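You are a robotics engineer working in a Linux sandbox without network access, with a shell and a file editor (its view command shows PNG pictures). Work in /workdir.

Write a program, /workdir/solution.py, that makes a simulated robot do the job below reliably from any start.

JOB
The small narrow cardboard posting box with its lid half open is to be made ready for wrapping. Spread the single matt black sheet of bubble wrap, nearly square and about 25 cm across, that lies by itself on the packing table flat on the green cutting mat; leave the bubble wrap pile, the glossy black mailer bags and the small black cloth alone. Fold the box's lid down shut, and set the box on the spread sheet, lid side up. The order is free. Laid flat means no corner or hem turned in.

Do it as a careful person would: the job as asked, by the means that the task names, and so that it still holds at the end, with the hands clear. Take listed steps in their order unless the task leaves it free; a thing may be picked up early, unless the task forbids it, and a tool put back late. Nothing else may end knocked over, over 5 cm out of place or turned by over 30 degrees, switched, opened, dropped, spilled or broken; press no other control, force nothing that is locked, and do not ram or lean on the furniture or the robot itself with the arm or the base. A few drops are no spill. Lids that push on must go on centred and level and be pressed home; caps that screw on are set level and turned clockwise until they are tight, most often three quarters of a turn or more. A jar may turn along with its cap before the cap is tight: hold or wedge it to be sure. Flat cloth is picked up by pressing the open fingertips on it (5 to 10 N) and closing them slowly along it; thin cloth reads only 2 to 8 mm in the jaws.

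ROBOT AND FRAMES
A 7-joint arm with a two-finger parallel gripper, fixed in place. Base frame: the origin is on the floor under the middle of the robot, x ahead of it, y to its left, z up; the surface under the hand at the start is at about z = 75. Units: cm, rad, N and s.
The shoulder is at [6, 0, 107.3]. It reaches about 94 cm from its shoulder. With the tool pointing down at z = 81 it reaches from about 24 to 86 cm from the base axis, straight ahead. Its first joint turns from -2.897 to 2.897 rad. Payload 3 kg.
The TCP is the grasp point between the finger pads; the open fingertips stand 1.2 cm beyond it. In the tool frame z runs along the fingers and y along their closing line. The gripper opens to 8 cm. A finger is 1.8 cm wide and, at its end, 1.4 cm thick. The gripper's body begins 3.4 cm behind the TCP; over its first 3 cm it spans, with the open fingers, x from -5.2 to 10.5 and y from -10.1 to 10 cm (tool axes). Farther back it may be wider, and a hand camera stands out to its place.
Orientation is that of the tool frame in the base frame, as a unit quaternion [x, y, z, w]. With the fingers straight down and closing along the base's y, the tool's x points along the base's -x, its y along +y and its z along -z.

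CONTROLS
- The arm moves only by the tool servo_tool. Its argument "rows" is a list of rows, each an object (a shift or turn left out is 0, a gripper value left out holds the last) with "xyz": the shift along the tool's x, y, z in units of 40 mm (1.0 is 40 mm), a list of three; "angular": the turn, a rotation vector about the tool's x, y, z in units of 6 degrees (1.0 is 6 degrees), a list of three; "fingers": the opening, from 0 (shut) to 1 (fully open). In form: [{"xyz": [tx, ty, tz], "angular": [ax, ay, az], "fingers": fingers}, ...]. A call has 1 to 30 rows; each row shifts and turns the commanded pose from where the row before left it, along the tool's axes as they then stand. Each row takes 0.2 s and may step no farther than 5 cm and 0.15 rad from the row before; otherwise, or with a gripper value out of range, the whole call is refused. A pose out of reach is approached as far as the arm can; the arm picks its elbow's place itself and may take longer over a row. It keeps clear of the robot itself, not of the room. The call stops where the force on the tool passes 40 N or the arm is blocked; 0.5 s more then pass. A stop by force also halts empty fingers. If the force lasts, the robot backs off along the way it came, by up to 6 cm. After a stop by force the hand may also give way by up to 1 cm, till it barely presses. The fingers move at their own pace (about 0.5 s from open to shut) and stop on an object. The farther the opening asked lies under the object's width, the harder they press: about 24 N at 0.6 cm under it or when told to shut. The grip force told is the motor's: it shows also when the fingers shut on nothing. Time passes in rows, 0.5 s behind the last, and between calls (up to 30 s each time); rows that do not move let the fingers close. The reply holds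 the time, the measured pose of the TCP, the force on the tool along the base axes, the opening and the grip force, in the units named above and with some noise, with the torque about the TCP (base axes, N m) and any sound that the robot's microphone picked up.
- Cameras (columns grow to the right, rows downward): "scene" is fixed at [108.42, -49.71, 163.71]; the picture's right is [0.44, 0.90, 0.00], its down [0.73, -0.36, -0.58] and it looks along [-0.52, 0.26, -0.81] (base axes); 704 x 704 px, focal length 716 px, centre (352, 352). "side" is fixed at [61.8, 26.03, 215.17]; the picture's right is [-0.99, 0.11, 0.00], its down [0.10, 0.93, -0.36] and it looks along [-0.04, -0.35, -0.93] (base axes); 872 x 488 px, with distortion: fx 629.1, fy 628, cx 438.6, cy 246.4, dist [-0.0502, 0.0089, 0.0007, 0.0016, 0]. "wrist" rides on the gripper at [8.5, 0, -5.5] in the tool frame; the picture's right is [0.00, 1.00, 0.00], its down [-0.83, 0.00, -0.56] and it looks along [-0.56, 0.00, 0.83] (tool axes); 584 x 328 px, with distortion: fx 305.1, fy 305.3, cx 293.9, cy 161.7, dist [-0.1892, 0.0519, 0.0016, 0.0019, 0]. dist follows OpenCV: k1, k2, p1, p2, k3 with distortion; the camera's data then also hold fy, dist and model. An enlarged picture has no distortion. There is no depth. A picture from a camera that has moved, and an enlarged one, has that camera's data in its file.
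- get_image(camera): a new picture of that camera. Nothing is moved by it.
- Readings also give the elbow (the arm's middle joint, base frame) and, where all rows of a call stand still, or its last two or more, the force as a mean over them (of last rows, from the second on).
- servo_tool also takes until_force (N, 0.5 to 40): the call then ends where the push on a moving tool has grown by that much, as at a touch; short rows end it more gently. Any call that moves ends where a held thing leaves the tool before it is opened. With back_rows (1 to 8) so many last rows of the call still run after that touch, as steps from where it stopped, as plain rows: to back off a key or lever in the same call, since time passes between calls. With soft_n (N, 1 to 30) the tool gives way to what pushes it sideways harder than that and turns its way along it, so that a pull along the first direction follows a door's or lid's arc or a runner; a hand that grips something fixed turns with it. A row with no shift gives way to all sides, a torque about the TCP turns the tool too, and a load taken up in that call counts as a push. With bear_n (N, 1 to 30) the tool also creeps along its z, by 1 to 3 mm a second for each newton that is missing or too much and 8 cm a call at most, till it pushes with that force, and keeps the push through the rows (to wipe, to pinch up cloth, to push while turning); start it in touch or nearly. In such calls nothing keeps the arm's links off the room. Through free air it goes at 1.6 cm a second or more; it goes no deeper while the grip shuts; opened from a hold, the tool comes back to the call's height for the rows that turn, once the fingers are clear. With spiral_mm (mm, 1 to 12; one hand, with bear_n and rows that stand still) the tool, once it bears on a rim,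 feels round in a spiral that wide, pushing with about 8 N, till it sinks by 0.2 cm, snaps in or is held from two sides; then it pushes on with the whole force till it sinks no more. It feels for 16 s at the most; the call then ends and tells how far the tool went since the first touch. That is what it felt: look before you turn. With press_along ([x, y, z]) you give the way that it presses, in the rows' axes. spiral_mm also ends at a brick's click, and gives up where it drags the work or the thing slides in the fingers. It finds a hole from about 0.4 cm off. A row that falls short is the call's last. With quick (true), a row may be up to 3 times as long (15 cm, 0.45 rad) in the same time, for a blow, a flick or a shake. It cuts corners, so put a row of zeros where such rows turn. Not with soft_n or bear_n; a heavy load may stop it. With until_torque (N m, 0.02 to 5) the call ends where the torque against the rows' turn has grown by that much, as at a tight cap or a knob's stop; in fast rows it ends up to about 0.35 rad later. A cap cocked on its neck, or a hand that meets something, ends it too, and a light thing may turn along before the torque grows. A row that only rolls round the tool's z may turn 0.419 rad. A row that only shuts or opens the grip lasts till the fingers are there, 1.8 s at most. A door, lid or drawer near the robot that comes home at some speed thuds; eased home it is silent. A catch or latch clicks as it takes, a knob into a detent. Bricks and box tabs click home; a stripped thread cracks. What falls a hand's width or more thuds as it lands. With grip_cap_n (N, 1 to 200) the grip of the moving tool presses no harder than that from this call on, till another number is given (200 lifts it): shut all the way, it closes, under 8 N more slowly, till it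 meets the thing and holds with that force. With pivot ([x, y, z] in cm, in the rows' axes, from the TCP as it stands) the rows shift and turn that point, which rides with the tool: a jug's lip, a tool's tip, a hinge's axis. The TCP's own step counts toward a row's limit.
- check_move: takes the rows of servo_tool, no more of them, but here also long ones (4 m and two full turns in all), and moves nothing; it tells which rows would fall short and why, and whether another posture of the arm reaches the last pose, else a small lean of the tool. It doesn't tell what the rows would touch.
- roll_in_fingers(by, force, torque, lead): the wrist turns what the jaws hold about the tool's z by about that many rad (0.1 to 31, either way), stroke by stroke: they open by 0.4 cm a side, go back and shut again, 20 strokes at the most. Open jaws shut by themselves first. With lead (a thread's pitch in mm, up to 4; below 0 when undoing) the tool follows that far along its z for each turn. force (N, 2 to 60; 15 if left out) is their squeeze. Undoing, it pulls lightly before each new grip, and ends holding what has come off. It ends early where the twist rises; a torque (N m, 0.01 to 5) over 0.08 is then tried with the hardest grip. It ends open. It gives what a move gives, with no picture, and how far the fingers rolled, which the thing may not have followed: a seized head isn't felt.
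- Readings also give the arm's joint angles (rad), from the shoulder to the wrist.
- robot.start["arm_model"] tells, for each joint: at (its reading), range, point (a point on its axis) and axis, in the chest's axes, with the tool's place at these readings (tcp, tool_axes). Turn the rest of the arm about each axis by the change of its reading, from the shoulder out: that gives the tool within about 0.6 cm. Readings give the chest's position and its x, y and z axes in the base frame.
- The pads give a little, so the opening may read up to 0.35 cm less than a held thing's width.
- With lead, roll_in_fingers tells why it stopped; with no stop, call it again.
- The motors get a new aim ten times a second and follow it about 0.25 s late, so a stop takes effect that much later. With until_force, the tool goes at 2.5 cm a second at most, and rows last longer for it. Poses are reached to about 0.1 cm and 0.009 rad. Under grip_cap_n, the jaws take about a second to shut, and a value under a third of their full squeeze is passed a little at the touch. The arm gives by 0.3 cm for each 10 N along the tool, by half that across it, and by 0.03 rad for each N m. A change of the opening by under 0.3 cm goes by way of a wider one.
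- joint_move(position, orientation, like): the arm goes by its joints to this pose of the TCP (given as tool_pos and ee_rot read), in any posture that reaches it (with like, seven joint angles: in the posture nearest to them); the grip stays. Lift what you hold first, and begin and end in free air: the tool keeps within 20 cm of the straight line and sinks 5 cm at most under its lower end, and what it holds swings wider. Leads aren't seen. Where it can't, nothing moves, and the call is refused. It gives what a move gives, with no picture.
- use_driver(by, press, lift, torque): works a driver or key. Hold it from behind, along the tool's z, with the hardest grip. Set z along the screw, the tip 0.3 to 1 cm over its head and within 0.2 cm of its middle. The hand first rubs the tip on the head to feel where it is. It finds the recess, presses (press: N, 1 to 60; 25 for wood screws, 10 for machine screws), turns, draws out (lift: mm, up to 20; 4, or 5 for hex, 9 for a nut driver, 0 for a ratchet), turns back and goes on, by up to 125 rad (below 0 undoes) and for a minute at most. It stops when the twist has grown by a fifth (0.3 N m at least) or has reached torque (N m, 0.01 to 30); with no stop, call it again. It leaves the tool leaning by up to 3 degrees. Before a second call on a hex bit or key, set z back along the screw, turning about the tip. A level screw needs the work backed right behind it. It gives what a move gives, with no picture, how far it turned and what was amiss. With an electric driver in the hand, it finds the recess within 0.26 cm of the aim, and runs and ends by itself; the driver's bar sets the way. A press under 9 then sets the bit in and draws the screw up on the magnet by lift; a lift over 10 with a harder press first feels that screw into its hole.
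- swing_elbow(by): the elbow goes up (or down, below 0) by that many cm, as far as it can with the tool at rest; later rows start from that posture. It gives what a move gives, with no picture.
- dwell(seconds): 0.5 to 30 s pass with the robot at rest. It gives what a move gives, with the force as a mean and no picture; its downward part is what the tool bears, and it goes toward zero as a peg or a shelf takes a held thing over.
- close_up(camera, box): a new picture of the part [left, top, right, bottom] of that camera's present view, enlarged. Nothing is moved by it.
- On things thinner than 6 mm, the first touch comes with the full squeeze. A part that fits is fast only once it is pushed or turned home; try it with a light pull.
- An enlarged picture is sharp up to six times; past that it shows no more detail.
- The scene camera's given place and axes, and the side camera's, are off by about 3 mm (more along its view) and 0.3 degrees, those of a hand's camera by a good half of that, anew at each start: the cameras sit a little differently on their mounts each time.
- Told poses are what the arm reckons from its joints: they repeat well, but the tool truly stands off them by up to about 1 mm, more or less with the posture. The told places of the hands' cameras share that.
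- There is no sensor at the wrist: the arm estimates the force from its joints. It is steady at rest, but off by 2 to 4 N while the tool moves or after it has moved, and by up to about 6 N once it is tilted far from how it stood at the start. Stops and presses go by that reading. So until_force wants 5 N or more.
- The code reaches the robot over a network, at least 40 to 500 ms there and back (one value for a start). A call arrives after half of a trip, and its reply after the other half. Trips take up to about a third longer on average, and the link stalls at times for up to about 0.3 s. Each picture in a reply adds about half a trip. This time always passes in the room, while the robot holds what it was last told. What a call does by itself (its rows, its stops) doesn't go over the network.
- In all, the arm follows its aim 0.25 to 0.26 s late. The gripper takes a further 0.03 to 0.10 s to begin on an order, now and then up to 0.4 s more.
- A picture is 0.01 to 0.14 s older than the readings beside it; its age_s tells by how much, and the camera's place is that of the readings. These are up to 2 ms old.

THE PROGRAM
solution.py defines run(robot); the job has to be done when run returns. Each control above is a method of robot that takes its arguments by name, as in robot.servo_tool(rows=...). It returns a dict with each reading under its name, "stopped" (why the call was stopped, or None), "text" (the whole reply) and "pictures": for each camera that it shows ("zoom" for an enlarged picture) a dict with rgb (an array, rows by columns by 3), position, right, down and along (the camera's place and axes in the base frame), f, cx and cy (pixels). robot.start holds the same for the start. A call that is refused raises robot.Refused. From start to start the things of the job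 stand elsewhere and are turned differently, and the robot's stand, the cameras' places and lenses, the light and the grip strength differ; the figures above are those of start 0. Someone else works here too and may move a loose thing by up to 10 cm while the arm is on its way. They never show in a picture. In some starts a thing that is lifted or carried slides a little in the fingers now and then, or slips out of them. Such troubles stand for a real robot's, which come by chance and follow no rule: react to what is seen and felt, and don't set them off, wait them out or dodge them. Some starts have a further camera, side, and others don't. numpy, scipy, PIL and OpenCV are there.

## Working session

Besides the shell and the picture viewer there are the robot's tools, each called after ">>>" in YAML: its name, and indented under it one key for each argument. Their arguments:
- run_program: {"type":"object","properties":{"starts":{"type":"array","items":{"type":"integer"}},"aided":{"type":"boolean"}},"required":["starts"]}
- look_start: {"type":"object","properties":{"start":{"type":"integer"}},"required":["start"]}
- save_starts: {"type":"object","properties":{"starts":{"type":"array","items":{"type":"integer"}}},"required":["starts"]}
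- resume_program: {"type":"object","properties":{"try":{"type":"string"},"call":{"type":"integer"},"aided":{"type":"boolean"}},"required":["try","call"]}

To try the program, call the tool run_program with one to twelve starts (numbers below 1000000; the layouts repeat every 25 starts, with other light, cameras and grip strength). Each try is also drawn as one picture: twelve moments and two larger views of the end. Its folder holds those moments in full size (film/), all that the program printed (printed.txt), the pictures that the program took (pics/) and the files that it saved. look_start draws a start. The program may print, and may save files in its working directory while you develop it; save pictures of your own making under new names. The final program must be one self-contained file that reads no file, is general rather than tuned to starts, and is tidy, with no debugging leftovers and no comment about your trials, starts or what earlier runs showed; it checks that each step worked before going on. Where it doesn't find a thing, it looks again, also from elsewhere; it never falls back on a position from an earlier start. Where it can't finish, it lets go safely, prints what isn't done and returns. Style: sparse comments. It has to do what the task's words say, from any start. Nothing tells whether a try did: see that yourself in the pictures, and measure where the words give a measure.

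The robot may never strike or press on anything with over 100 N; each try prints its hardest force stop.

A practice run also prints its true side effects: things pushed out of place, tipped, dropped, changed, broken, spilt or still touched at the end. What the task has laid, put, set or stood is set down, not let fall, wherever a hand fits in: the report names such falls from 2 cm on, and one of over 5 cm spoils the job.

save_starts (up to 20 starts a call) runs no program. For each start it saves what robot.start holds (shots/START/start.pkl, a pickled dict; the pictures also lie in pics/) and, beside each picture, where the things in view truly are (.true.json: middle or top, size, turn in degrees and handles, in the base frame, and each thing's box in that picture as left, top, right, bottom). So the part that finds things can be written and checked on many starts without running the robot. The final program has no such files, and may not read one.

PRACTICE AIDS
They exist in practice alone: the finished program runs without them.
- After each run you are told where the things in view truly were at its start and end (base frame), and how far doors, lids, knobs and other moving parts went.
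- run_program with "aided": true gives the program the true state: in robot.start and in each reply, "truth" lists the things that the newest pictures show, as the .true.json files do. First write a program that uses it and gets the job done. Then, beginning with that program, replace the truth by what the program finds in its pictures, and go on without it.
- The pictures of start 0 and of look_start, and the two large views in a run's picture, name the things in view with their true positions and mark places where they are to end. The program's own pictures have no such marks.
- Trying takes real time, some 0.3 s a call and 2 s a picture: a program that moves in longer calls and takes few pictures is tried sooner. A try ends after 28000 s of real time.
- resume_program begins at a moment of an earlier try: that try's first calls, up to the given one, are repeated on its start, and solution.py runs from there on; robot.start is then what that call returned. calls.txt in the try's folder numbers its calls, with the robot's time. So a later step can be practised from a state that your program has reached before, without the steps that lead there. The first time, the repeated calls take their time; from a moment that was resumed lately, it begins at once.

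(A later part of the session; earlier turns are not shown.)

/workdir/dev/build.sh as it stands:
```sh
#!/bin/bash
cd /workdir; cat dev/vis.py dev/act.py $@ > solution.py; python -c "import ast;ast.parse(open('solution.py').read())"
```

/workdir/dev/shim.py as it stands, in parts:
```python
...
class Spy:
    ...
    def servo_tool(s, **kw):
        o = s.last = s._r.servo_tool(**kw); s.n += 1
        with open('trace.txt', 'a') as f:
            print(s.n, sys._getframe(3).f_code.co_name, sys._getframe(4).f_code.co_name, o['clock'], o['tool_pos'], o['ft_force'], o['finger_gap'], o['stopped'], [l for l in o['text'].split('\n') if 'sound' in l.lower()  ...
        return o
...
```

>>> run_program:
  starts: [44,45,47,49]

```text
start 44: the program ran to its end; ended at 201 s after 117 calls; force stops 0; side effects: none; picture: runs/018_start44/film.png
truly, at the start (base frame, cm): bubble wrap sheet middle [41.0, 11.0, 75.2], its own corners [[53.7, 22.0, 75.2], [28.7, 22.5, 75.2], [28.3, 0.0, 75.2], [53.3, -0.5, 75.2]], 100% lying open; cutting mat top [77.0, -22.0, 75.2], turned -180.0 degrees; posting box lid middle [72.1, -0.3, 80.7], turned to 45.6 degrees (shut 90.0, open 0.0); posting box middle [71.2, -0.7, 75.1], turned -151.0 degrees; tuck flap middle [69.5, -1.7, 81.7], turned to 90.0 degrees (shut 0.0, open 105.0); lid ear middle [67.3, 6.2, 79.4], turned to 90.0 degrees (shut 0.0, open 90.0); corner tab middle [66.1, 5.8, 76.9], turned to 90.0 degrees (shut 0.0, open 90.0); box front wall middle [68.7, -2.1, 76.8], turned to 90.0 degrees (shut 0.0, open 90.0); box near end wall middle [67.2, 6.6, 76.6], turned to 90.0 degrees (shut 0.0, open 90.0); corner tab middle [68.5, 7.1, 76.9], turned to 90.0 degrees (shut 0.0, open 90.0); box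 back wall middle [73.8, 0.7, 76.9], turned to 90.0 degrees (shut 0.0, open 90.0); corner tab middle [74.0, -8.5, 76.9], turned to 90.0 degrees (shut 0.0, open 90.0); box far end wall middle [75.3, -8.1, 76.6], turned to 90.0 degrees (shut 0.0, open 90.0); corner tab middle [76.4, -7.2, 76.9], turned to 90.0 degrees (shut 0.0, open 90.0); clear plastic bag middle [51.3, -21.1, 75.3], its own corners [[54.8, -10.5, 75.5], [45.7, -11.4, 75.1], [47.8, -32.3, 75.1], [57.0, -31.4, 75.5]], 100% lying open; clear plastic bag middle [48.5, -21.3, 75.8], its own corners [[50.9, -10.3, 75.9], [42.0, -12.3, 76.2], [46.2, -32.7, 75.3], [55.2, -30.9, 75.9]], 100% lying open
truly, at the end (base frame, cm): bubble wrap sheet middle [75.8, -21.8, 75.6], its own corners [[88.2, -10.6, 75.4], [63.4, -10.6, 75.5], [63.3, -33.0, 75.5], [88.2, -33.1, 75.4]], 100% lying open; cutting mat top [77.0, -22.0, 75.2], turned -180.0 degrees; posting box lid middle [75.9, -21.9, 79.4], turned to 90.0 degrees (shut 90.0, open 0.0); posting box middle [75.8, -21.9, 75.8], turned -90.0 degrees; tuck flap middle [75.9, -24.4, 78.1], turned to 104.9 degrees (shut 0.0, open 105.0); box back wall middle [75.8, -19.0, 77.7], turned to 90.0 degrees (shut 0.0, open 90.0); box front wall middle [75.9, -24.9, 77.4], turned to 90.0 degrees (shut 0.0, open 90.0); box near end wall middle [67.4, -22.0, 77.4], turned to 90.0 degrees (shut 0.0, open 90.0); box far end wall middle [84.2, -21.9, 77.2], turned to 90.0 degrees (shut 0.0, open 90.0); cutting mat middle [73.5, -25.9, 75.1], turned -180.0 degrees; grey rectangular glasses middle [73.1, -36.8, 76.8], turned -180.0 degrees; right temple arm middle [73.7, -37.3, 76.3], turned to 87.7 degrees (shut 88.0, open 0.0); left temple arm middle [72.7, -37.3, 75.7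], turned to 85.0 degrees (shut 85.0, open 0.0); third stock box flap middle [80.4, -47.1, 83.6], turned to 2.0 degrees (shut 90.0, open 0.0); right stock box flap middle [64.1, -46.7, 84.1], turned to -3.0 degrees (shut 90.0, open 0.0); narrow black sunglasses middle [73.1, -41.0, 76.8], turned -180.0 degrees
truly, parts that move: posting box lid turns from 90 (shut) to 0 (open) degrees: 45.6 at the start, 45.6 to 90 on the way, 90 at the end; tuck flap turns from 0 (shut) to 105 (open) degrees: 90 at the start, 90 to 105 on the way, 104.9 at the end; lid ear turns from 0 (shut) to 90 (open) degrees: 90 at the start, 90 to 90 on the way, 90 at the end; corner tab turns from 0 (shut) to 90 (open) degrees: 90 at the start, 90 to 90 on the way, 90 at the end; box front wall turns from 0 (shut) to 90 (open) degrees: 90 at the start, 0 to 90 on the way, 90 at the end; box near end wall turns from 0 (shut) to 90 (open) degrees: 90 at the start, 3 to 90 on the way, 90 at the end; corner tab turns from 0 (shut) to 90 (open) degrees: 90 at the start, 90 to 90 on the way, 90 at the end; box back wall turns from 0 (shut) to 90 (open) degrees: 90 at the start, 78.5 to 90 on the way, 90 at the end
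target Patch(centre=array([ 76.00744801, -21.83783769]), yaw=np.float64(0.00396305258225893), size=array([25. , 22.5]))
box [71.4  -0.77] [-151.1   45.9   89.5] [0.94, 0.89, 0.9]
track [0.01 0.35] -0.1 0.79
track [-0.19 -0.01] -0.3 0.73
press True 5.02
box [71.04 -1.  ] [ 28.8   3.6 106. ] [0.93, 0.92, 0.88]
sheet [41.16 11.09] -1.1 [25.23 22.69] [1. 1. 1. 1.]
pinch [41.2  11.03 76.68] 0.74
carried [ 76.02 -21.86  93.02] 0.69
sheet [ 75.73 -21.36] -5.9 [24.98 21.34] [1. 1. 1. 1.]
box [71.   -0.99] [-151.3    6.   106. ] [0.94, 0.94, 0.87]
park Patch(centre=array([82. ,  7.5]), yaw=np.float64(-1.0471975511965976), size=array([16.9,  6.2])) 0.8501326978453583
track [-0.11  0.23] 0.0 0.94
set down [78.26  4.71 80.2 ] 4.14
box [77.29  3.21] [ 29.7   4.8 106. ] [0.93, 0.93, 0.86]
sheet [ 75.8  -21.39] -5.9 [24.96 21.34] [1. 1. 1. 1.]
sheet [ 75.92 -21.8 ] 0.2 [25.02 21.42] [1.   1.   0.99 0.99]
box [77.23  3.22] [-150.3    7.   106. ] [0.94, 0.94, 0.88]
track [-0.09  0.18] -0.0 0.94
set down [ 75.92 -21.79  77.07] 6.1
box [ 75.89 -21.72] [90.4  8.4 97.3] [0.86, 0.82, 0.85]
box [ 75.9  -21.73] [ 90.4   8.8 106. ] [0.86, 0.79, 0.87]
press True 5.07
box [ 76.01 -21.85] [ 90.3   8.3 106. ] [0.88, 0.79, 0.89]
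sheet [ 75.95 -21.93] 0.2 [24.8  22.57] [1. 1. 1. 1.]

start 45: the program ran to its end; ended at 187 s after 87 calls; force stops 0; side effects: none; picture: runs/018_start45/film.png
truly, at the start (base frame, cm): bubble wrap sheet middle [41.0, 11.0, 75.2], its own corners [[53.7, 22.0, 75.2], [28.7, 22.5, 75.2], [28.3, 0.0, 75.2], [53.3, -0.5, 75.2]], 100% lying open; cutting mat top [77.0, -22.0, 75.2], turned 180.0 degrees; posting box lid middle [64.8, 1.6, 80.7], turned to 45.6 degrees (shut 90.0, open 0.0); posting box middle [63.9, 1.7, 75.1], turned 178.0 degrees; tuck flap middle [61.9, 1.7, 81.7], turned to 90.0 degrees (shut 0.0, open 105.0); lid ear middle [64.0, 9.6, 79.4], turned to 90.0 degrees (shut 0.0, open 90.0); box front wall middle [60.9, 1.7, 76.8], turned to 90.0 degrees (shut 0.0, open 90.0); box near end wall middle [64.1, 10.0, 76.6], turned to 90.0 degrees (shut 0.0, open 90.0); lid ear middle [63.5, -6.3, 79.4], turned to 90.0 degrees (shut 0.0, open 90.0); corner tab middle [62.2, -6.5, 76.9], turned to 90.0 degrees (shut 0.0, open 90.0); black mailer bag middle [29.7, -20.6, 76.7], its own corners [[38.8, -6.0, 76.7], [24.4, -4.3, 76.7], [20.6, -36.0, 76.7], [34.9, -37.8, 76.8]], 100% lying open; black mailer bag middle [29.7, -21.0, 77.0], its own corners [[39.4, -6.9, 77.0], [25.2, -4.4, 77.1], [19.8, -35.9, 77.0], [34.0, -38.4, 77.1]], 100% lying open; box back wall middle [66.8, 1.6, 76.9], turned to 90.0 degrees (shut 0.0, open 90.0); box far end wall middle [63.6, -6.7, 76.6], turned to 90.0 degrees (shut 0.0, open 90.0); black mailer pile middle [35.5, -21.0, 75.8], turned 173.0 degrees; corner tab middle [65.0, -6.6, 76.9], turned to 90.0 degrees (shut 0.0, open 90.0)
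truly, at the end (base frame, cm): bubble wrap sheet middle [76.1, -21.6, 75.6], its own corners [[88.7, -10.6, 75.5], [63.9, -10.2, 75.4], [63.6, -32.7, 75.4], [88.4, -33.0, 75.4]], 100% lying open; cutting mat top [77.0, -22.0, 75.2], turned 180.0 degrees; posting box lid middle [76.5, -21.7, 79.4], turned to 90.0 degrees (shut 90.0, open 0.0); posting box middle [76.5, -21.8, 75.8], turned -90.0 degrees; tuck flap middle [76.5, -24.2, 78.1], turned to 104.9 degrees (shut 0.0, open 105.0); box back wall middle [76.5, -18.8, 77.6], turned to 90.0 degrees (shut 0.0, open 90.0); box front wall middle [76.5, -24.7, 77.5], turned to 90.0 degrees (shut 0.0, open 90.0); box near end wall middle [68.1, -21.8, 77.3], turned to 90.0 degrees (shut 0.0, open 90.0); box far end wall middle [84.9, -21.8, 77.3], turned to 90.0 degrees (shut 0.0, open 90.0); cutting mat middle [73.5, -25.9, 75.1], turned 180.0 degrees; grey rectangular glasses middle [73.1, -36.8, 76.8], turned -180.0 degrees; right temple arm middle [73.7, -37.3, 76.3], turned to 87.7 degrees (shut 88.0, open 0.0); left temple arm middle [72.7, -37.3, 75.7], turned to 85.0 degrees (shut 85.0, open 0.0); third stock box flap middle [80.3, -47.1, 83.6], turned to 2.0 degrees (shut 90.0, open 0.0); right stock box flap middle [64.0, -46.7, 84.1], turned to -3.0 degrees (shut 90.0, open 0.0); narrow black sunglasses middle [73.1, -41.0, 76.8], turned -180.0 degrees
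truly, parts that move: posting box lid turns from 90 (shut) to 0 (open) degrees: 45.6 at the start, 45.6 to 90 on the way, 90 at the end; tuck flap turns from 0 (shut) to 105 (open) degrees: 90 at the start, 90 to 105 on the way, 104.9 at the end; lid ear turns from 0 (shut) to 90 (open) degrees: 90 at the start, 90 to 90 on the way, 90 at the end; box front wall turns from 0 (shut) to 90 (open) degrees: 90 at the start, 0 to 90 on the way, 90 at the end; box near end wall turns from 0 (shut) to 90 (open) degrees: 90 at the start, 90 to 90 on the way, 90 at the end; lid ear turns from 0 (shut) to 90 (open) degrees: 90 at the start, 90 to 90 on the way, 90 at the end; corner tab turns from 0 (shut) to 90 (open) degrees: 90 at the start, 90 to 90 on the way, 90 at the end; box back wall turns from 0 (shut) to 90 (open) degrees: 90 at the start, 74 to 90 on the way, 90 at the end
target Patch(centre=array([ 75.8296656 , -21.69376978]), yaw=np.float64(0.003203921052206571), size=array([25. , 22.5]))
box [63.84  1.88] [178.4  46.5  90.4] [0.97, 0.93, 0.93]
track [ 0.16 -0.22] 0.4 0.83
track [-0.35 -0.04] 0.1 0.72
press True 4.97
box [63.36  1.86] [-179.2    3.9  106. ] [0.96, 0.93, 0.96]
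sheet [41.05 11.03] -0.7 [25.23 22.66] [1. 1. 1. 1.]
pinch [41.05 10.95 76.61] 0.67
carried [ 75.71 -21.77  92.95] 0.65
sheet [ 76.43 -21.53] 0.3 [25.11 21.44] [1.   1.   1.   0.95]
box [63.35  1.7 ] [-179.1    4.1  106. ] [0.94, 0.95, 0.9]
track [-0.07  0.36] -0.1 0.94
set down [ 76.48 -21.55  77.56] 6.08
box [ 76.68 -21.58] [-89.8   1.6 106. ] [0.9, 0.86, 0.88]
box [ 76.69 -21.59] [-89.8   2.  106. ] [0.89, 0.83, 0.92]
press True 4.95
box [ 76.7 -21.6] [-89.8   1.9  97.4] [0.86, 0.82, 0.93]
sheet [ 76.25 -21.54] -0.4 [24.52 22.17] [1. 1. 1. 1.]

start 47: the program ran to its end; ended at 154 s after 95 calls; force stops 0; side effects: none; picture: runs/018_start47/film.png
truly, at the start (base frame, cm): bubble wrap sheet middle [41.0, 11.0, 75.2], its own corners [[53.7, 22.0, 75.2], [28.7, 22.5, 75.2], [28.3, 0.0, 75.2], [53.3, -0.5, 75.2]], 100% lying open; cutting mat top [77.0, -22.0, 75.2], turned -180.0 degrees; posting box lid middle [61.5, -1.9, 80.7], turned to 45.6 degrees (shut 90.0, open 0.0); posting box middle [62.0, -2.7, 75.1], turned -54.0 degrees; lid ear middle [55.7, -7.4, 79.4], turned to 90.0 degrees (shut 0.0, open 90.0); clear plastic bag middle [48.5, -21.3, 75.8], its own corners [[50.9, -10.3, 75.9], [42.0, -12.3, 76.2], [46.2, -32.7, 75.3], [55.2, -30.9, 75.9]], 100% lying open; clear plastic bag middle [48.7, -21.5, 75.5], its own corners [[49.2, -10.4, 75.4], [40.8, -13.8, 76.4], [48.2, -33.2, 75.3], [56.8, -30.0, 75.9]], 100% lying open; clear plastic bag middle [48.2, -25.0, 76.1], its own corners [[47.5, -13.9, 76.1], [39.5, -18.2, 76.5], [49.1, -36.7, 76.1], [57.2, -32.5, 76.2]], 100% lying open; clear plastic bag middle [51.3, -21.1, 75.3], its own corners [[54.8, -10.5, 75.5], [45.7, -11.4, 75.1], [47.8, -32.3, 75.1],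 [57.0, -31.4, 75.5]], 100% lying open; corner tab middle [56.2, -8.6, 76.9], turned to 90.0 degrees (shut 0.0, open 90.0); tuck flap middle [63.2, -4.3, 81.7], turned to 90.0 degrees (shut 0.0, open 105.0); box near end wall middle [55.2, -7.6, 76.6], turned to 90.0 degrees (shut 0.0, open 90.0); corner tab middle [54.6, -6.3, 76.9], turned to 90.0 degrees (shut 0.0, open 90.0); black mailer pile middle [35.5, -21.0, 75.8], turned 173.0 degrees; black mailer bag middle [29.7, -21.0, 77.0], its own corners [[39.4, -6.8, 77.0], [25.2, -4.4, 77.1], [19.8, -35.9, 77.0], [34.1, -38.4, 77.1]], 100% lying open; black mailer bag middle [29.7, -20.6, 76.7], its own corners [[38.8, -6.0, 76.7], [24.4, -4.3, 76.7], [20.6, -36.0, 76.7], [35.0, -37.8, 76.8]], 100% lying open
truly, at the end (base frame, cm): bubble wrap sheet middle [76.2, -22.0, 75.4], its own corners [[88.7, -10.9, 75.4], [63.8, -10.7, 75.4], [63.6, -33.2, 75.4], [88.5, -33.4, 75.4]], 100% lying open; cutting mat top [77.0, -22.0, 75.2], turned 180.0 degrees; posting box lid middle [75.9, -22.3, 79.4], turned to 90.0 degrees (shut 90.0, open 0.0); tuck flap middle [75.9, -24.7, 78.0], turned to 104.9 degrees (shut 0.0, open 105.0); box back wall middle [75.9, -19.4, 77.6], turned to 90.0 degrees (shut 0.0, open 90.0); box front wall middle [75.9, -25.3, 77.4], turned to 90.0 degrees (shut 0.0, open 90.0); box near end wall middle [67.5, -22.3, 77.3], turned to 90.0 degrees (shut 0.0, open 90.0); corner tab middle [84.1, -20.9, 77.6], turned to 90.0 degrees (shut 0.0, open 90.0); corner tab middle [84.1, -23.7, 77.5], turned to 90.0 degrees (shut 0.0, open 90.0); box far end wall middle [84.3, -22.3, 77.3], turned to 90.0 degrees (shut 0.0, open 90.0); cutting mat middle [73.5, -25.9, 75.1], turned 180.0 degrees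; grey rectangular glasses middle [73.1, -36.8, 76.8], turned -180.0 degrees; right temple arm middle [73.7, -37.3, 76.3], turned to 87.7 degrees (shut 88.0, open 0.0); left temple arm middle [72.7, -37.3, 75.7], turned to 85.0 degrees (shut 85.0, open 0.0); right stock box flap middle [64.1, -46.7, 84.1], turned to -3.0 degrees (shut 90.0, open 0.0); third stock box flap middle [80.4, -47.1, 83.6], turned to 2.0 degrees (shut 90.0, open 0.0)
truly, parts that move: posting box lid turns from 90 (shut) to 0 (open) degrees: 45.6 at the start, 45.6 to 90 on the way, 90 at the end; lid ear turns from 0 (shut) to 90 (open) degrees: 90 at the start, 90 to 90 on the way, 90 at the end; corner tab turns from 0 (shut) to 90 (open) degrees: 90 at the start, 90 to 90 on the way, 90 at the end; tuck flap turns from 0 (shut) to 105 (open) degrees: 90 at the start, 90 to 105 on the way, 104.9 at the end; box near end wall turns from 0 (shut) to 90 (open) degrees: 90 at the start, 90 to 90 on the way, 90 at the end; corner tab turns from 0 (shut) to 90 (open) degrees: 90 at the start, 90 to 90 on the way, 90 at the end; box back wall turns from 0 (shut) to 90 (open) degrees: 90 at the start, 81 to 90 on the way, 90 at the end; corner tab turns from 0 (shut) to 90 (open) degrees: 90 at the start, 90 to 90 on the way, 90 at the end
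target Patch(centre=array([ 75.7856039 , -22.06714781]), yaw=np.float64(0.0007799880760177569), size=array([25. , 22.5]))
box [61.92 -2.72] [-54.1  46.1  90.5] [0.94, 0.87, 0.94]
track [-0.04  0.01] -0.4 0.95
track [ 0.32 -0.57] 0.1 0.87
press True 5.06
box [62.53 -3.49] [-54.1   2.2 106. ] [0.94, 0.9, 0.93]
sheet [40.87 11.03] -1.2 [25.21 22.66] [1. 1. 1. 1.]
pinch [40.92 11.08 76.66] 0.48
carried [ 75.74 -22.15  93.17] 0.46
sheet [ 75.66 -21.24] -2.6 [25.2  22.07] [1. 1. 1. 1.]
sheet [ 75.82 -22.24] 0.1 [25.2  22.09] [1. 1. 1. 1.]
box [62.52 -3.5 ] [-54.1   2.5 106. ] [0.93, 0.89, 0.93]
track [-0.08 -0.12] 0.3 0.94
set down [ 75.86 -22.22  77.52] 6.1
box [ 75.86 -22.28] [-89.9   2.8 101. ] [0.78, 0.77, 0.76]
box [ 75.84 -22.28] [-89.9   2.8 104.8] [0.77, 0.83, 0.82]
press True 5.08
box [ 75.86 -22.4 ] [-89.9   3.3 104.3] [0.74, 0.8, 0.74]
sheet [ 75.9  -22.29] -0.5 [25.12 22.36] [1. 1. 1. 1.]

start 49: the program ran to its end; ended at 160 s after 95 calls; force stops 0; side effects: none; picture: runs/018_start49/film.png
truly, at the start (base frame, cm): bubble wrap sheet middle [41.0, 11.0, 75.2], its own corners [[53.7, 22.0, 75.2], [28.7, 22.5, 75.2], [28.3, 0.0, 75.2], [53.3, -0.5, 75.2]], 100% lying open; cutting mat top [77.0, -22.0, 75.2], turned -180.0 degrees; posting box lid middle [77.3, -4.2, 80.7], turned to 45.6 degrees (shut 90.0, open 0.0); posting box middle [77.4, -5.1, 75.1], turned -83.0 degrees; black mailer bag middle [29.7, -21.0, 77.0], its own corners [[39.4, -6.8, 77.0], [25.2, -4.4, 77.1], [19.8, -35.9, 77.0], [34.1, -38.4, 77.1]], 100% lying open; black mailer bag middle [29.7, -20.6, 76.7], its own corners [[38.8, -6.0, 76.7], [24.4, -4.3, 76.7], [20.6, -36.0, 76.7], [35.0, -37.8, 76.8]], 100% lying open; black mailer pile middle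 [35.5, -21.0, 75.8], turned 173.0 degrees; bubble wrap pile middle [26.2, -50.7, 75.1], turned 180.0 degrees; clear plastic bag middle [48.2, -25.0, 76.1], its own corners [[47.5, -13.9, 76.1], [39.5, -18.2, 76.5], [49.1, -36.7, 76.1], [57.2, -32.5, 76.2]], 100% lying open; clear plastic bag middle [48.5, -21.3, 75.8], its own corners [[50.9, -10.3, 75.9], [42.0, -12.3, 76.2], [46.2, -32.7, 75.3], [55.2, -30.9, 75.9]], 100% lying open; clear plastic bag middle [48.7, -21.5, 75.5], its own corners [[49.2, -10.4, 75.4], [40.8, -13.8, 76.4], [48.2, -33.2, 75.3], [56.8, -30.0, 75.9]], 100% lying open; clear plastic bag middle [51.3, -21.1, 75.3], its own corners [[54.8, -10.5, 75.5], [45.7, -11.4, 75.1], [47.8, -32.3, 75.1], [57.0, -31.4, 75.5]], 100% lying open; brown rectangular glasses middle [55.8, -36.8, 76.8], turned -180.0 degrees; left temple arm middle [55.4, -37.3, 75.7], turned to 85.0 degrees (shut 85.0, open 0.0); pink square glasses middle [55.8, -41.5, 76.8], turned -180.0 degrees; right temple arm middle [56.4, -37.3, 76.3], turned to 87.7 degrees (shut 88.0, open 0.0)
truly, at the end (base frame, cm): bubble wrap sheet middle [75.8, -21.9, 75.5], its own corners [[88.5, -10.9, 75.4], [63.5, -10.5, 75.4], [63.2, -33.0, 75.4], [88.1, -33.4, 75.4]], 100% lying open; cutting mat top [77.0, -22.0, 75.2], turned 180.0 degrees; posting box lid middle [76.0, -22.0, 79.3], turned to 90.0 degrees (shut 90.0, open 0.0); tuck flap middle [76.0, -24.5, 78.1], turned to 104.9 degrees (shut 0.0, open 105.0); box back wall middle [76.0, -19.2, 77.6], turned to 90.0 degrees (shut 0.0, open 90.0); box front wall middle [76.0, -25.1, 77.5], turned to 90.0 degrees (shut 0.0, open 90.0); box near end wall middle [67.6, -22.1, 77.2], turned to 90.0 degrees (shut 0.0, open 90.0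); corner tab middle [84.2, -20.8, 77.6], turned to 90.0 degrees (shut 0.0, open 90.0); box far end wall middle [84.4, -22.2, 77.3], turned to 90.0 degrees (shut 0.0, open 90.0); cutting mat middle [73.5, -25.9, 75.1], turned 180.0 degrees; grey rectangular glasses middle [73.1, -36.8, 76.8], turned -180.0 degrees; right temple arm middle [73.7, -37.3, 76.3], turned to 87.7 degrees (shut 88.0, open 0.0); left temple arm middle [72.7, -37.3, 75.7], turned to 85.0 degrees (shut 85.0, open 0.0); third stock box flap middle [80.4, -47.1, 83.6], turned to 2.0 degrees (shut 90.0, open 0.0); right stock box flap middle [64.1, -46.7, 84.1], turned to -3.0 degrees (shut 90.0, open 0.0); narrow black sunglasses middle [73.1, -41.0, 76.8], turned -180.0 degrees
truly, parts that move: posting box lid turns from 90 (shut) to 0 (open) degrees: 45.6 at the start, 45.6 to 90 on the way, 90 at the end; left temple arm turns from 85 (shut) to 0 (open) degrees: 85 at the start, 85 to 85 on the way, 85 at the end; right temple arm turns from 88 (shut) to 0 (open) degrees: 87.7 at the start, 87.7 to 87.7 on the way, 87.7 at the end; tuck flap turns from 0 (shut) to 105 (open) degrees: 90 at the start, 90 to 105 on the way, 104.9 at the end; lid ear turns from 0 (shut) to 90 (open) degrees: 90 at the start, 90 to 90 on the way, 90 at the end; corner tab turns from 0 (shut) to 90 (open) degrees: 90 at the start, 90 to 90 on the way, 90 at the end; corner tab turns from 0 (shut) to 90 (open) degrees: 90 at the start, 90 to 90 on the way, 90 at the end; box near end wall turns from 0 (shut) to 90 (open) degrees: 90 at the start, 0 to 90 on the way, 90 at the end
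target Patch(centre=array([ 76.36465792, -22.21783001]), yaw=np.float64(-0.00039804187802339186), size=array([25. , 22.5]))
box [77.76 -5.14] [-83.2  47.8  89.7] [0.91, 0.81, 0.87]
track [-0.05  0.21] -1.0 0.81
track [-0.04 -0.26] -0.0 0.75
press True 5.05
box [77.89 -5.61] [-80.9   5.6 100.9] [0.88, 0.85, 0.88]
sheet [41.58 10.86] -0.9 [25.25 22.6 ] [1. 1. 1. 1.]
pinch [41.6  10.81 76.66] 0.76
carried [ 76.3  -22.25  92.91] 0.65
sheet [ 76.83 -22.2 ] -4.8 [25.38 21.58] [1.   1.   1.   0.99]
sheet [ 76.43 -22.18] -0.2 [25.38 21.73] [1.   1.   1.   0.99]
box [77.87 -5.59] [-80.9   6.3 106. ] [0.89, 0.84, 0.87]
track [-0.04  0.01] 0.1 0.79
set down [ 76.42 -22.18  77.52] 6.08
box [ 76.49 -22.16] [ 90.    8.1 106. ] [0.74, 0.78, 0.6]
box [ 76.51 -22.19] [ 90.    8.1 106. ] [0.71, 0.77, 0.6]
press True 5.08
box [ 76.51 -22.18] [ 90.    8.5 106. ] [0.72, 0.78, 0.56]
sheet [ 76.24 -22.29] -0.4 [24.85 22.27] [1. 1. 1. 1.]
```

```bash
cd /workdir && cat runs/018_start44/trace.txt | cut -c1-220 | sed -n 50,100p
```

```text
50 PIC find_box 
51 move look 93.5 [62.15, -3.52, 98.26] [3.6, 1.2, -0.1] 8.0 None []
52 PIC find_box 
53 move look 95.7 [77.99, 5.07, 98.32] [0.3, 0.4, -1.7] 8.0 None []
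54 PIC find_box 
55 move carry_box 99.8 [70.95, -0.72, 83.01] [-0.4, 0.6, -0.4] 8.0 None []
56 PIC carry_box 
57 move carry_box 103.4 [70.98, -1.04, 76.9] [2.0, -0.1, -0.2] 8.0 None []
58 fingers carry_box 106.6 [70.98, -1.03, 76.9] [2.0, 0.0, -0.5] 6.1 None []
59 move carry_box 107.9 [70.96, -1.05, 79.54] [1.4, 1.3, -0.9] 6.1 None []
60 move carry_box 110.2 [78.26, 4.71, 80.2] [2.6, 1.6, -1.8] 4.14 stopped in row 8: the held thing left the tool; the commanded pose is now the measured one []
61 fingers carry_box 111.8 [78.27, 4.73, 80.29] [3.1, 1.8, -1.9] 7.98 None []
62 move rise 113.5 [78.25, 4.67, 86.92] [0.6, 2.4, -0.6] 7.98 None []
63 move look 114.7 [77.11, 6.82, 92.33] [2.3, 1.7, -1.3] 7.98 None []
64 PIC find_box 
65 move look 116.8 [69.37, 2.01, 98.24] [1.9, 0.5, 0.7] 7.98 None []
66 PIC find_box 
67 move look 119.2 [83.66, 10.19, 98.15] [-0.6, 2.8, -0.6] 7.98 None []
68 PIC find_box 
69 move look 123.8 [73.31, -21.28, 106.23] [0.9, 0.9, 1.0] 7.98 None []
70 PIC find_sheet 
71 move touch 127.4 [75.87, -21.58, 82.1] [0.4, 1.3, -0.4] 7.98 None []
72 move touch 129.9 [75.72, -21.28, 77.53] [1.0, 2.3, -0.4] 7.98 None []
73 move touch 131.6 [75.9, -21.4, 76.86] [0.9, 2.4, -0.1] 7.98 stopped in row 5: the force on the tool changed by as much as was asked; the commanded pose now lies on the row's line, as far along as the tool got []
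74 fingers slide_sheet 132.8 [75.95, -21.4, 76.82] [0.7, 2.3, 5.9] 7.98 None []
75 move slide_sheet 134.7 [75.92, -21.77, 76.82] [2.3, 3.0, 5.5] 7.98 None []
76 move rise 136.1 [75.86, -21.76, 86.65] [2.5, 0.3, -1.4] 7.98 None []
77 move look 138.0 [73.4, -21.33, 106.13] [1.7, 2.0, -1.6] 7.98 None []
78 PIC find_sheet 
79 move look 141.8 [76.04, 5.33, 92.42] [1.5, 2.6, -0.8] 7.98 None []
80 PIC find_box 
81 move look 144.0 [68.42, 0.56, 98.32] [1.7, 2.4, -0.4] 7.98 None []
82 PIC find_box 
83 move look 146.7 [83.83, 9.44, 98.2] [0.9, 1.8, -0.8] 7.98 None []
84 PIC find_box 
85 move carry_box 149.9 [77.41, 3.31, 83.1] [2.6, 1.3, -0.2] 7.98 None []
86 PIC carry_box 
87 move carry_box 153.6 [77.27, 3.27, 76.97] [0.7, 1.5, 0.0] 7.98 None []
88 fingers carry_box 156.7 [77.26, 3.26, 76.98] [0.7, 1.9, -0.2] 6.1 None []
89 move carry_box 158.0 [77.17, 3.16, 79.54] [1.8, 2.9, -0.6] 6.1 None []
90 move carry_box 163.4 [75.86, -21.77, 80.33] [0.3, 1.3, -1.4] 6.1 None []
91 move carry_box 166.3 [75.92, -21.79, 77.07] [1.9, 1.3, -0.2] 6.1 None []
92 fingers carry_box 167.9 [75.91, -21.79, 77.06] [2.2, 1.7, -0.4] 8.0 None []
93 move rise 170.0 [75.85, -21.75, 86.97] [0.3, 2.1, -1.5] 8.0 None []
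94 move look 171.2 [73.49, -21.77, 92.37] [1.5, 1.7, -1.1] 8.0 None []
95 PIC find_box 
96 move look 173.2 [73.72, -30.73, 98.2] [1.2, 2.1, -1.0] 8.0 None []
97 PIC find_box 
98 move look 175.5 [73.8, -12.74, 98.29] [1.2, 2.3, -1.1] 8.0 None []
99 PIC find_box 
100 move look 178.4 [73.44, -21.78, 92.26] [0.8, -0.1, -0.7] 8.0 None []
```

View /workdir/runs/018_start44/film.png

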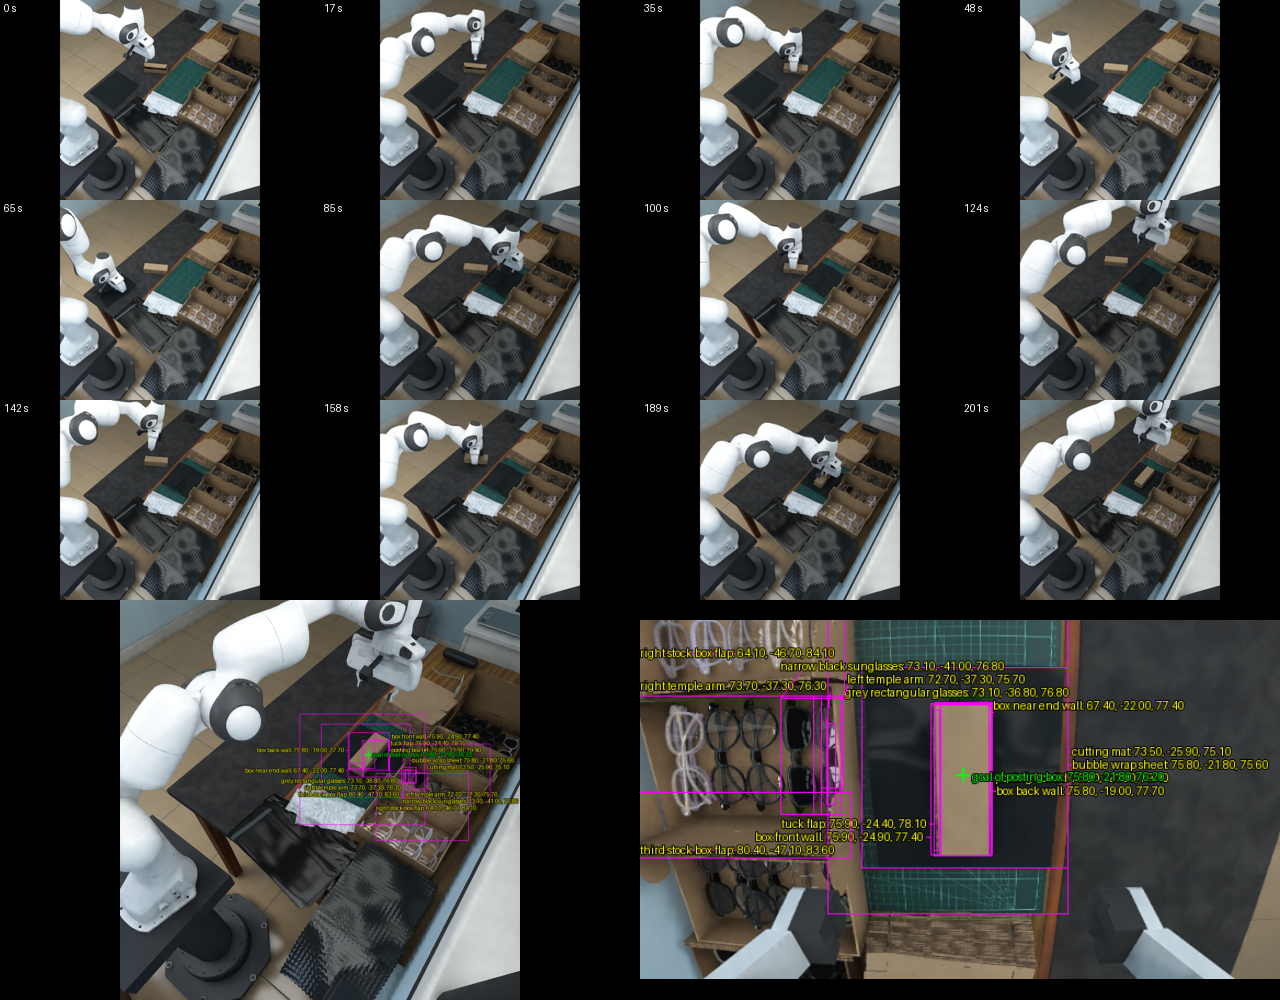

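```bash
cd /workdir && cat > dev/fault_sheet.py <<'EOF'


_servo = Spy.servo_tool
def faulty(s, **kw):
    f = sys._getframe(1); names = []
    while f is not None: names.append(f.f_code.co_name); f = f.f_back
    p = np.array(s.last['tool_pos'])
    if 'carry_sheet' in names and 'touch' not in names and 'look' not in names and not s.__dict__.get('done') and p[2] > 86 and 0.15 < s.last['finger_gap'] < 2 and len(kw['rows']) > 8:
        s.done = True
        seed = int(s._r.start['pictures']['wrist']['rgb'].sum()) % 1000
        frac = FRACS[seed % len(FRACS)]
        k = max(1, int(len(kw['rows']) * frac))
        rows = [dict(r) for r in kw['rows'][:k + 1]]
        rows[-2]['fingers'] = 0.3
        s._r.servo_tool(rows=rows)
        o = dict(s._r.servo_tool(rows=[{'fingers': 0.0}] * 3)); s.last = o; s.n += 2
        o['stopped'] = 'left'
        print('FAULT drop at', frac, o['tool_pos'], o['finger_gap'])
        return o
    return _servo(s, **kw)
FRACS = [0.2, 0.35, 0.5, 0.65, 0.8]
Spy.servo_tool = faulty
EOF
sed -i 's/sys._getframe(3).f_code.co_name, sys._getframe(4).f_code.co_name,/*[n for n in (sys._getframe(i).f_code.co_name for i in range(2, 7)) if n not in ("servo", "<genexpr>", "faulty")][:2],/' dev/shim.py
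dev/build.sh dev/shim.py dev/fault_sheet.py && grep -n "getframe" solution.py
```

```text
622:            print(s.n, *[n for n in (sys._getframe(i).f_code.co_name for i in range(2, 7)) if n not in ("servo", "<genexpr>", "faulty")][:2], o['clock'], o['tool_pos'], o['ft_force'], o['finger_gap'], o['stopped'], [l for l in o['text'].split('\n') if 'sound' in l.lower() or 'heard' in l.lower()], file=f)
626:        names = [sys._getframe(i).f_code.co_name for i in range(2, 6)]
650:    f = sys._getframe(1); names = []
```

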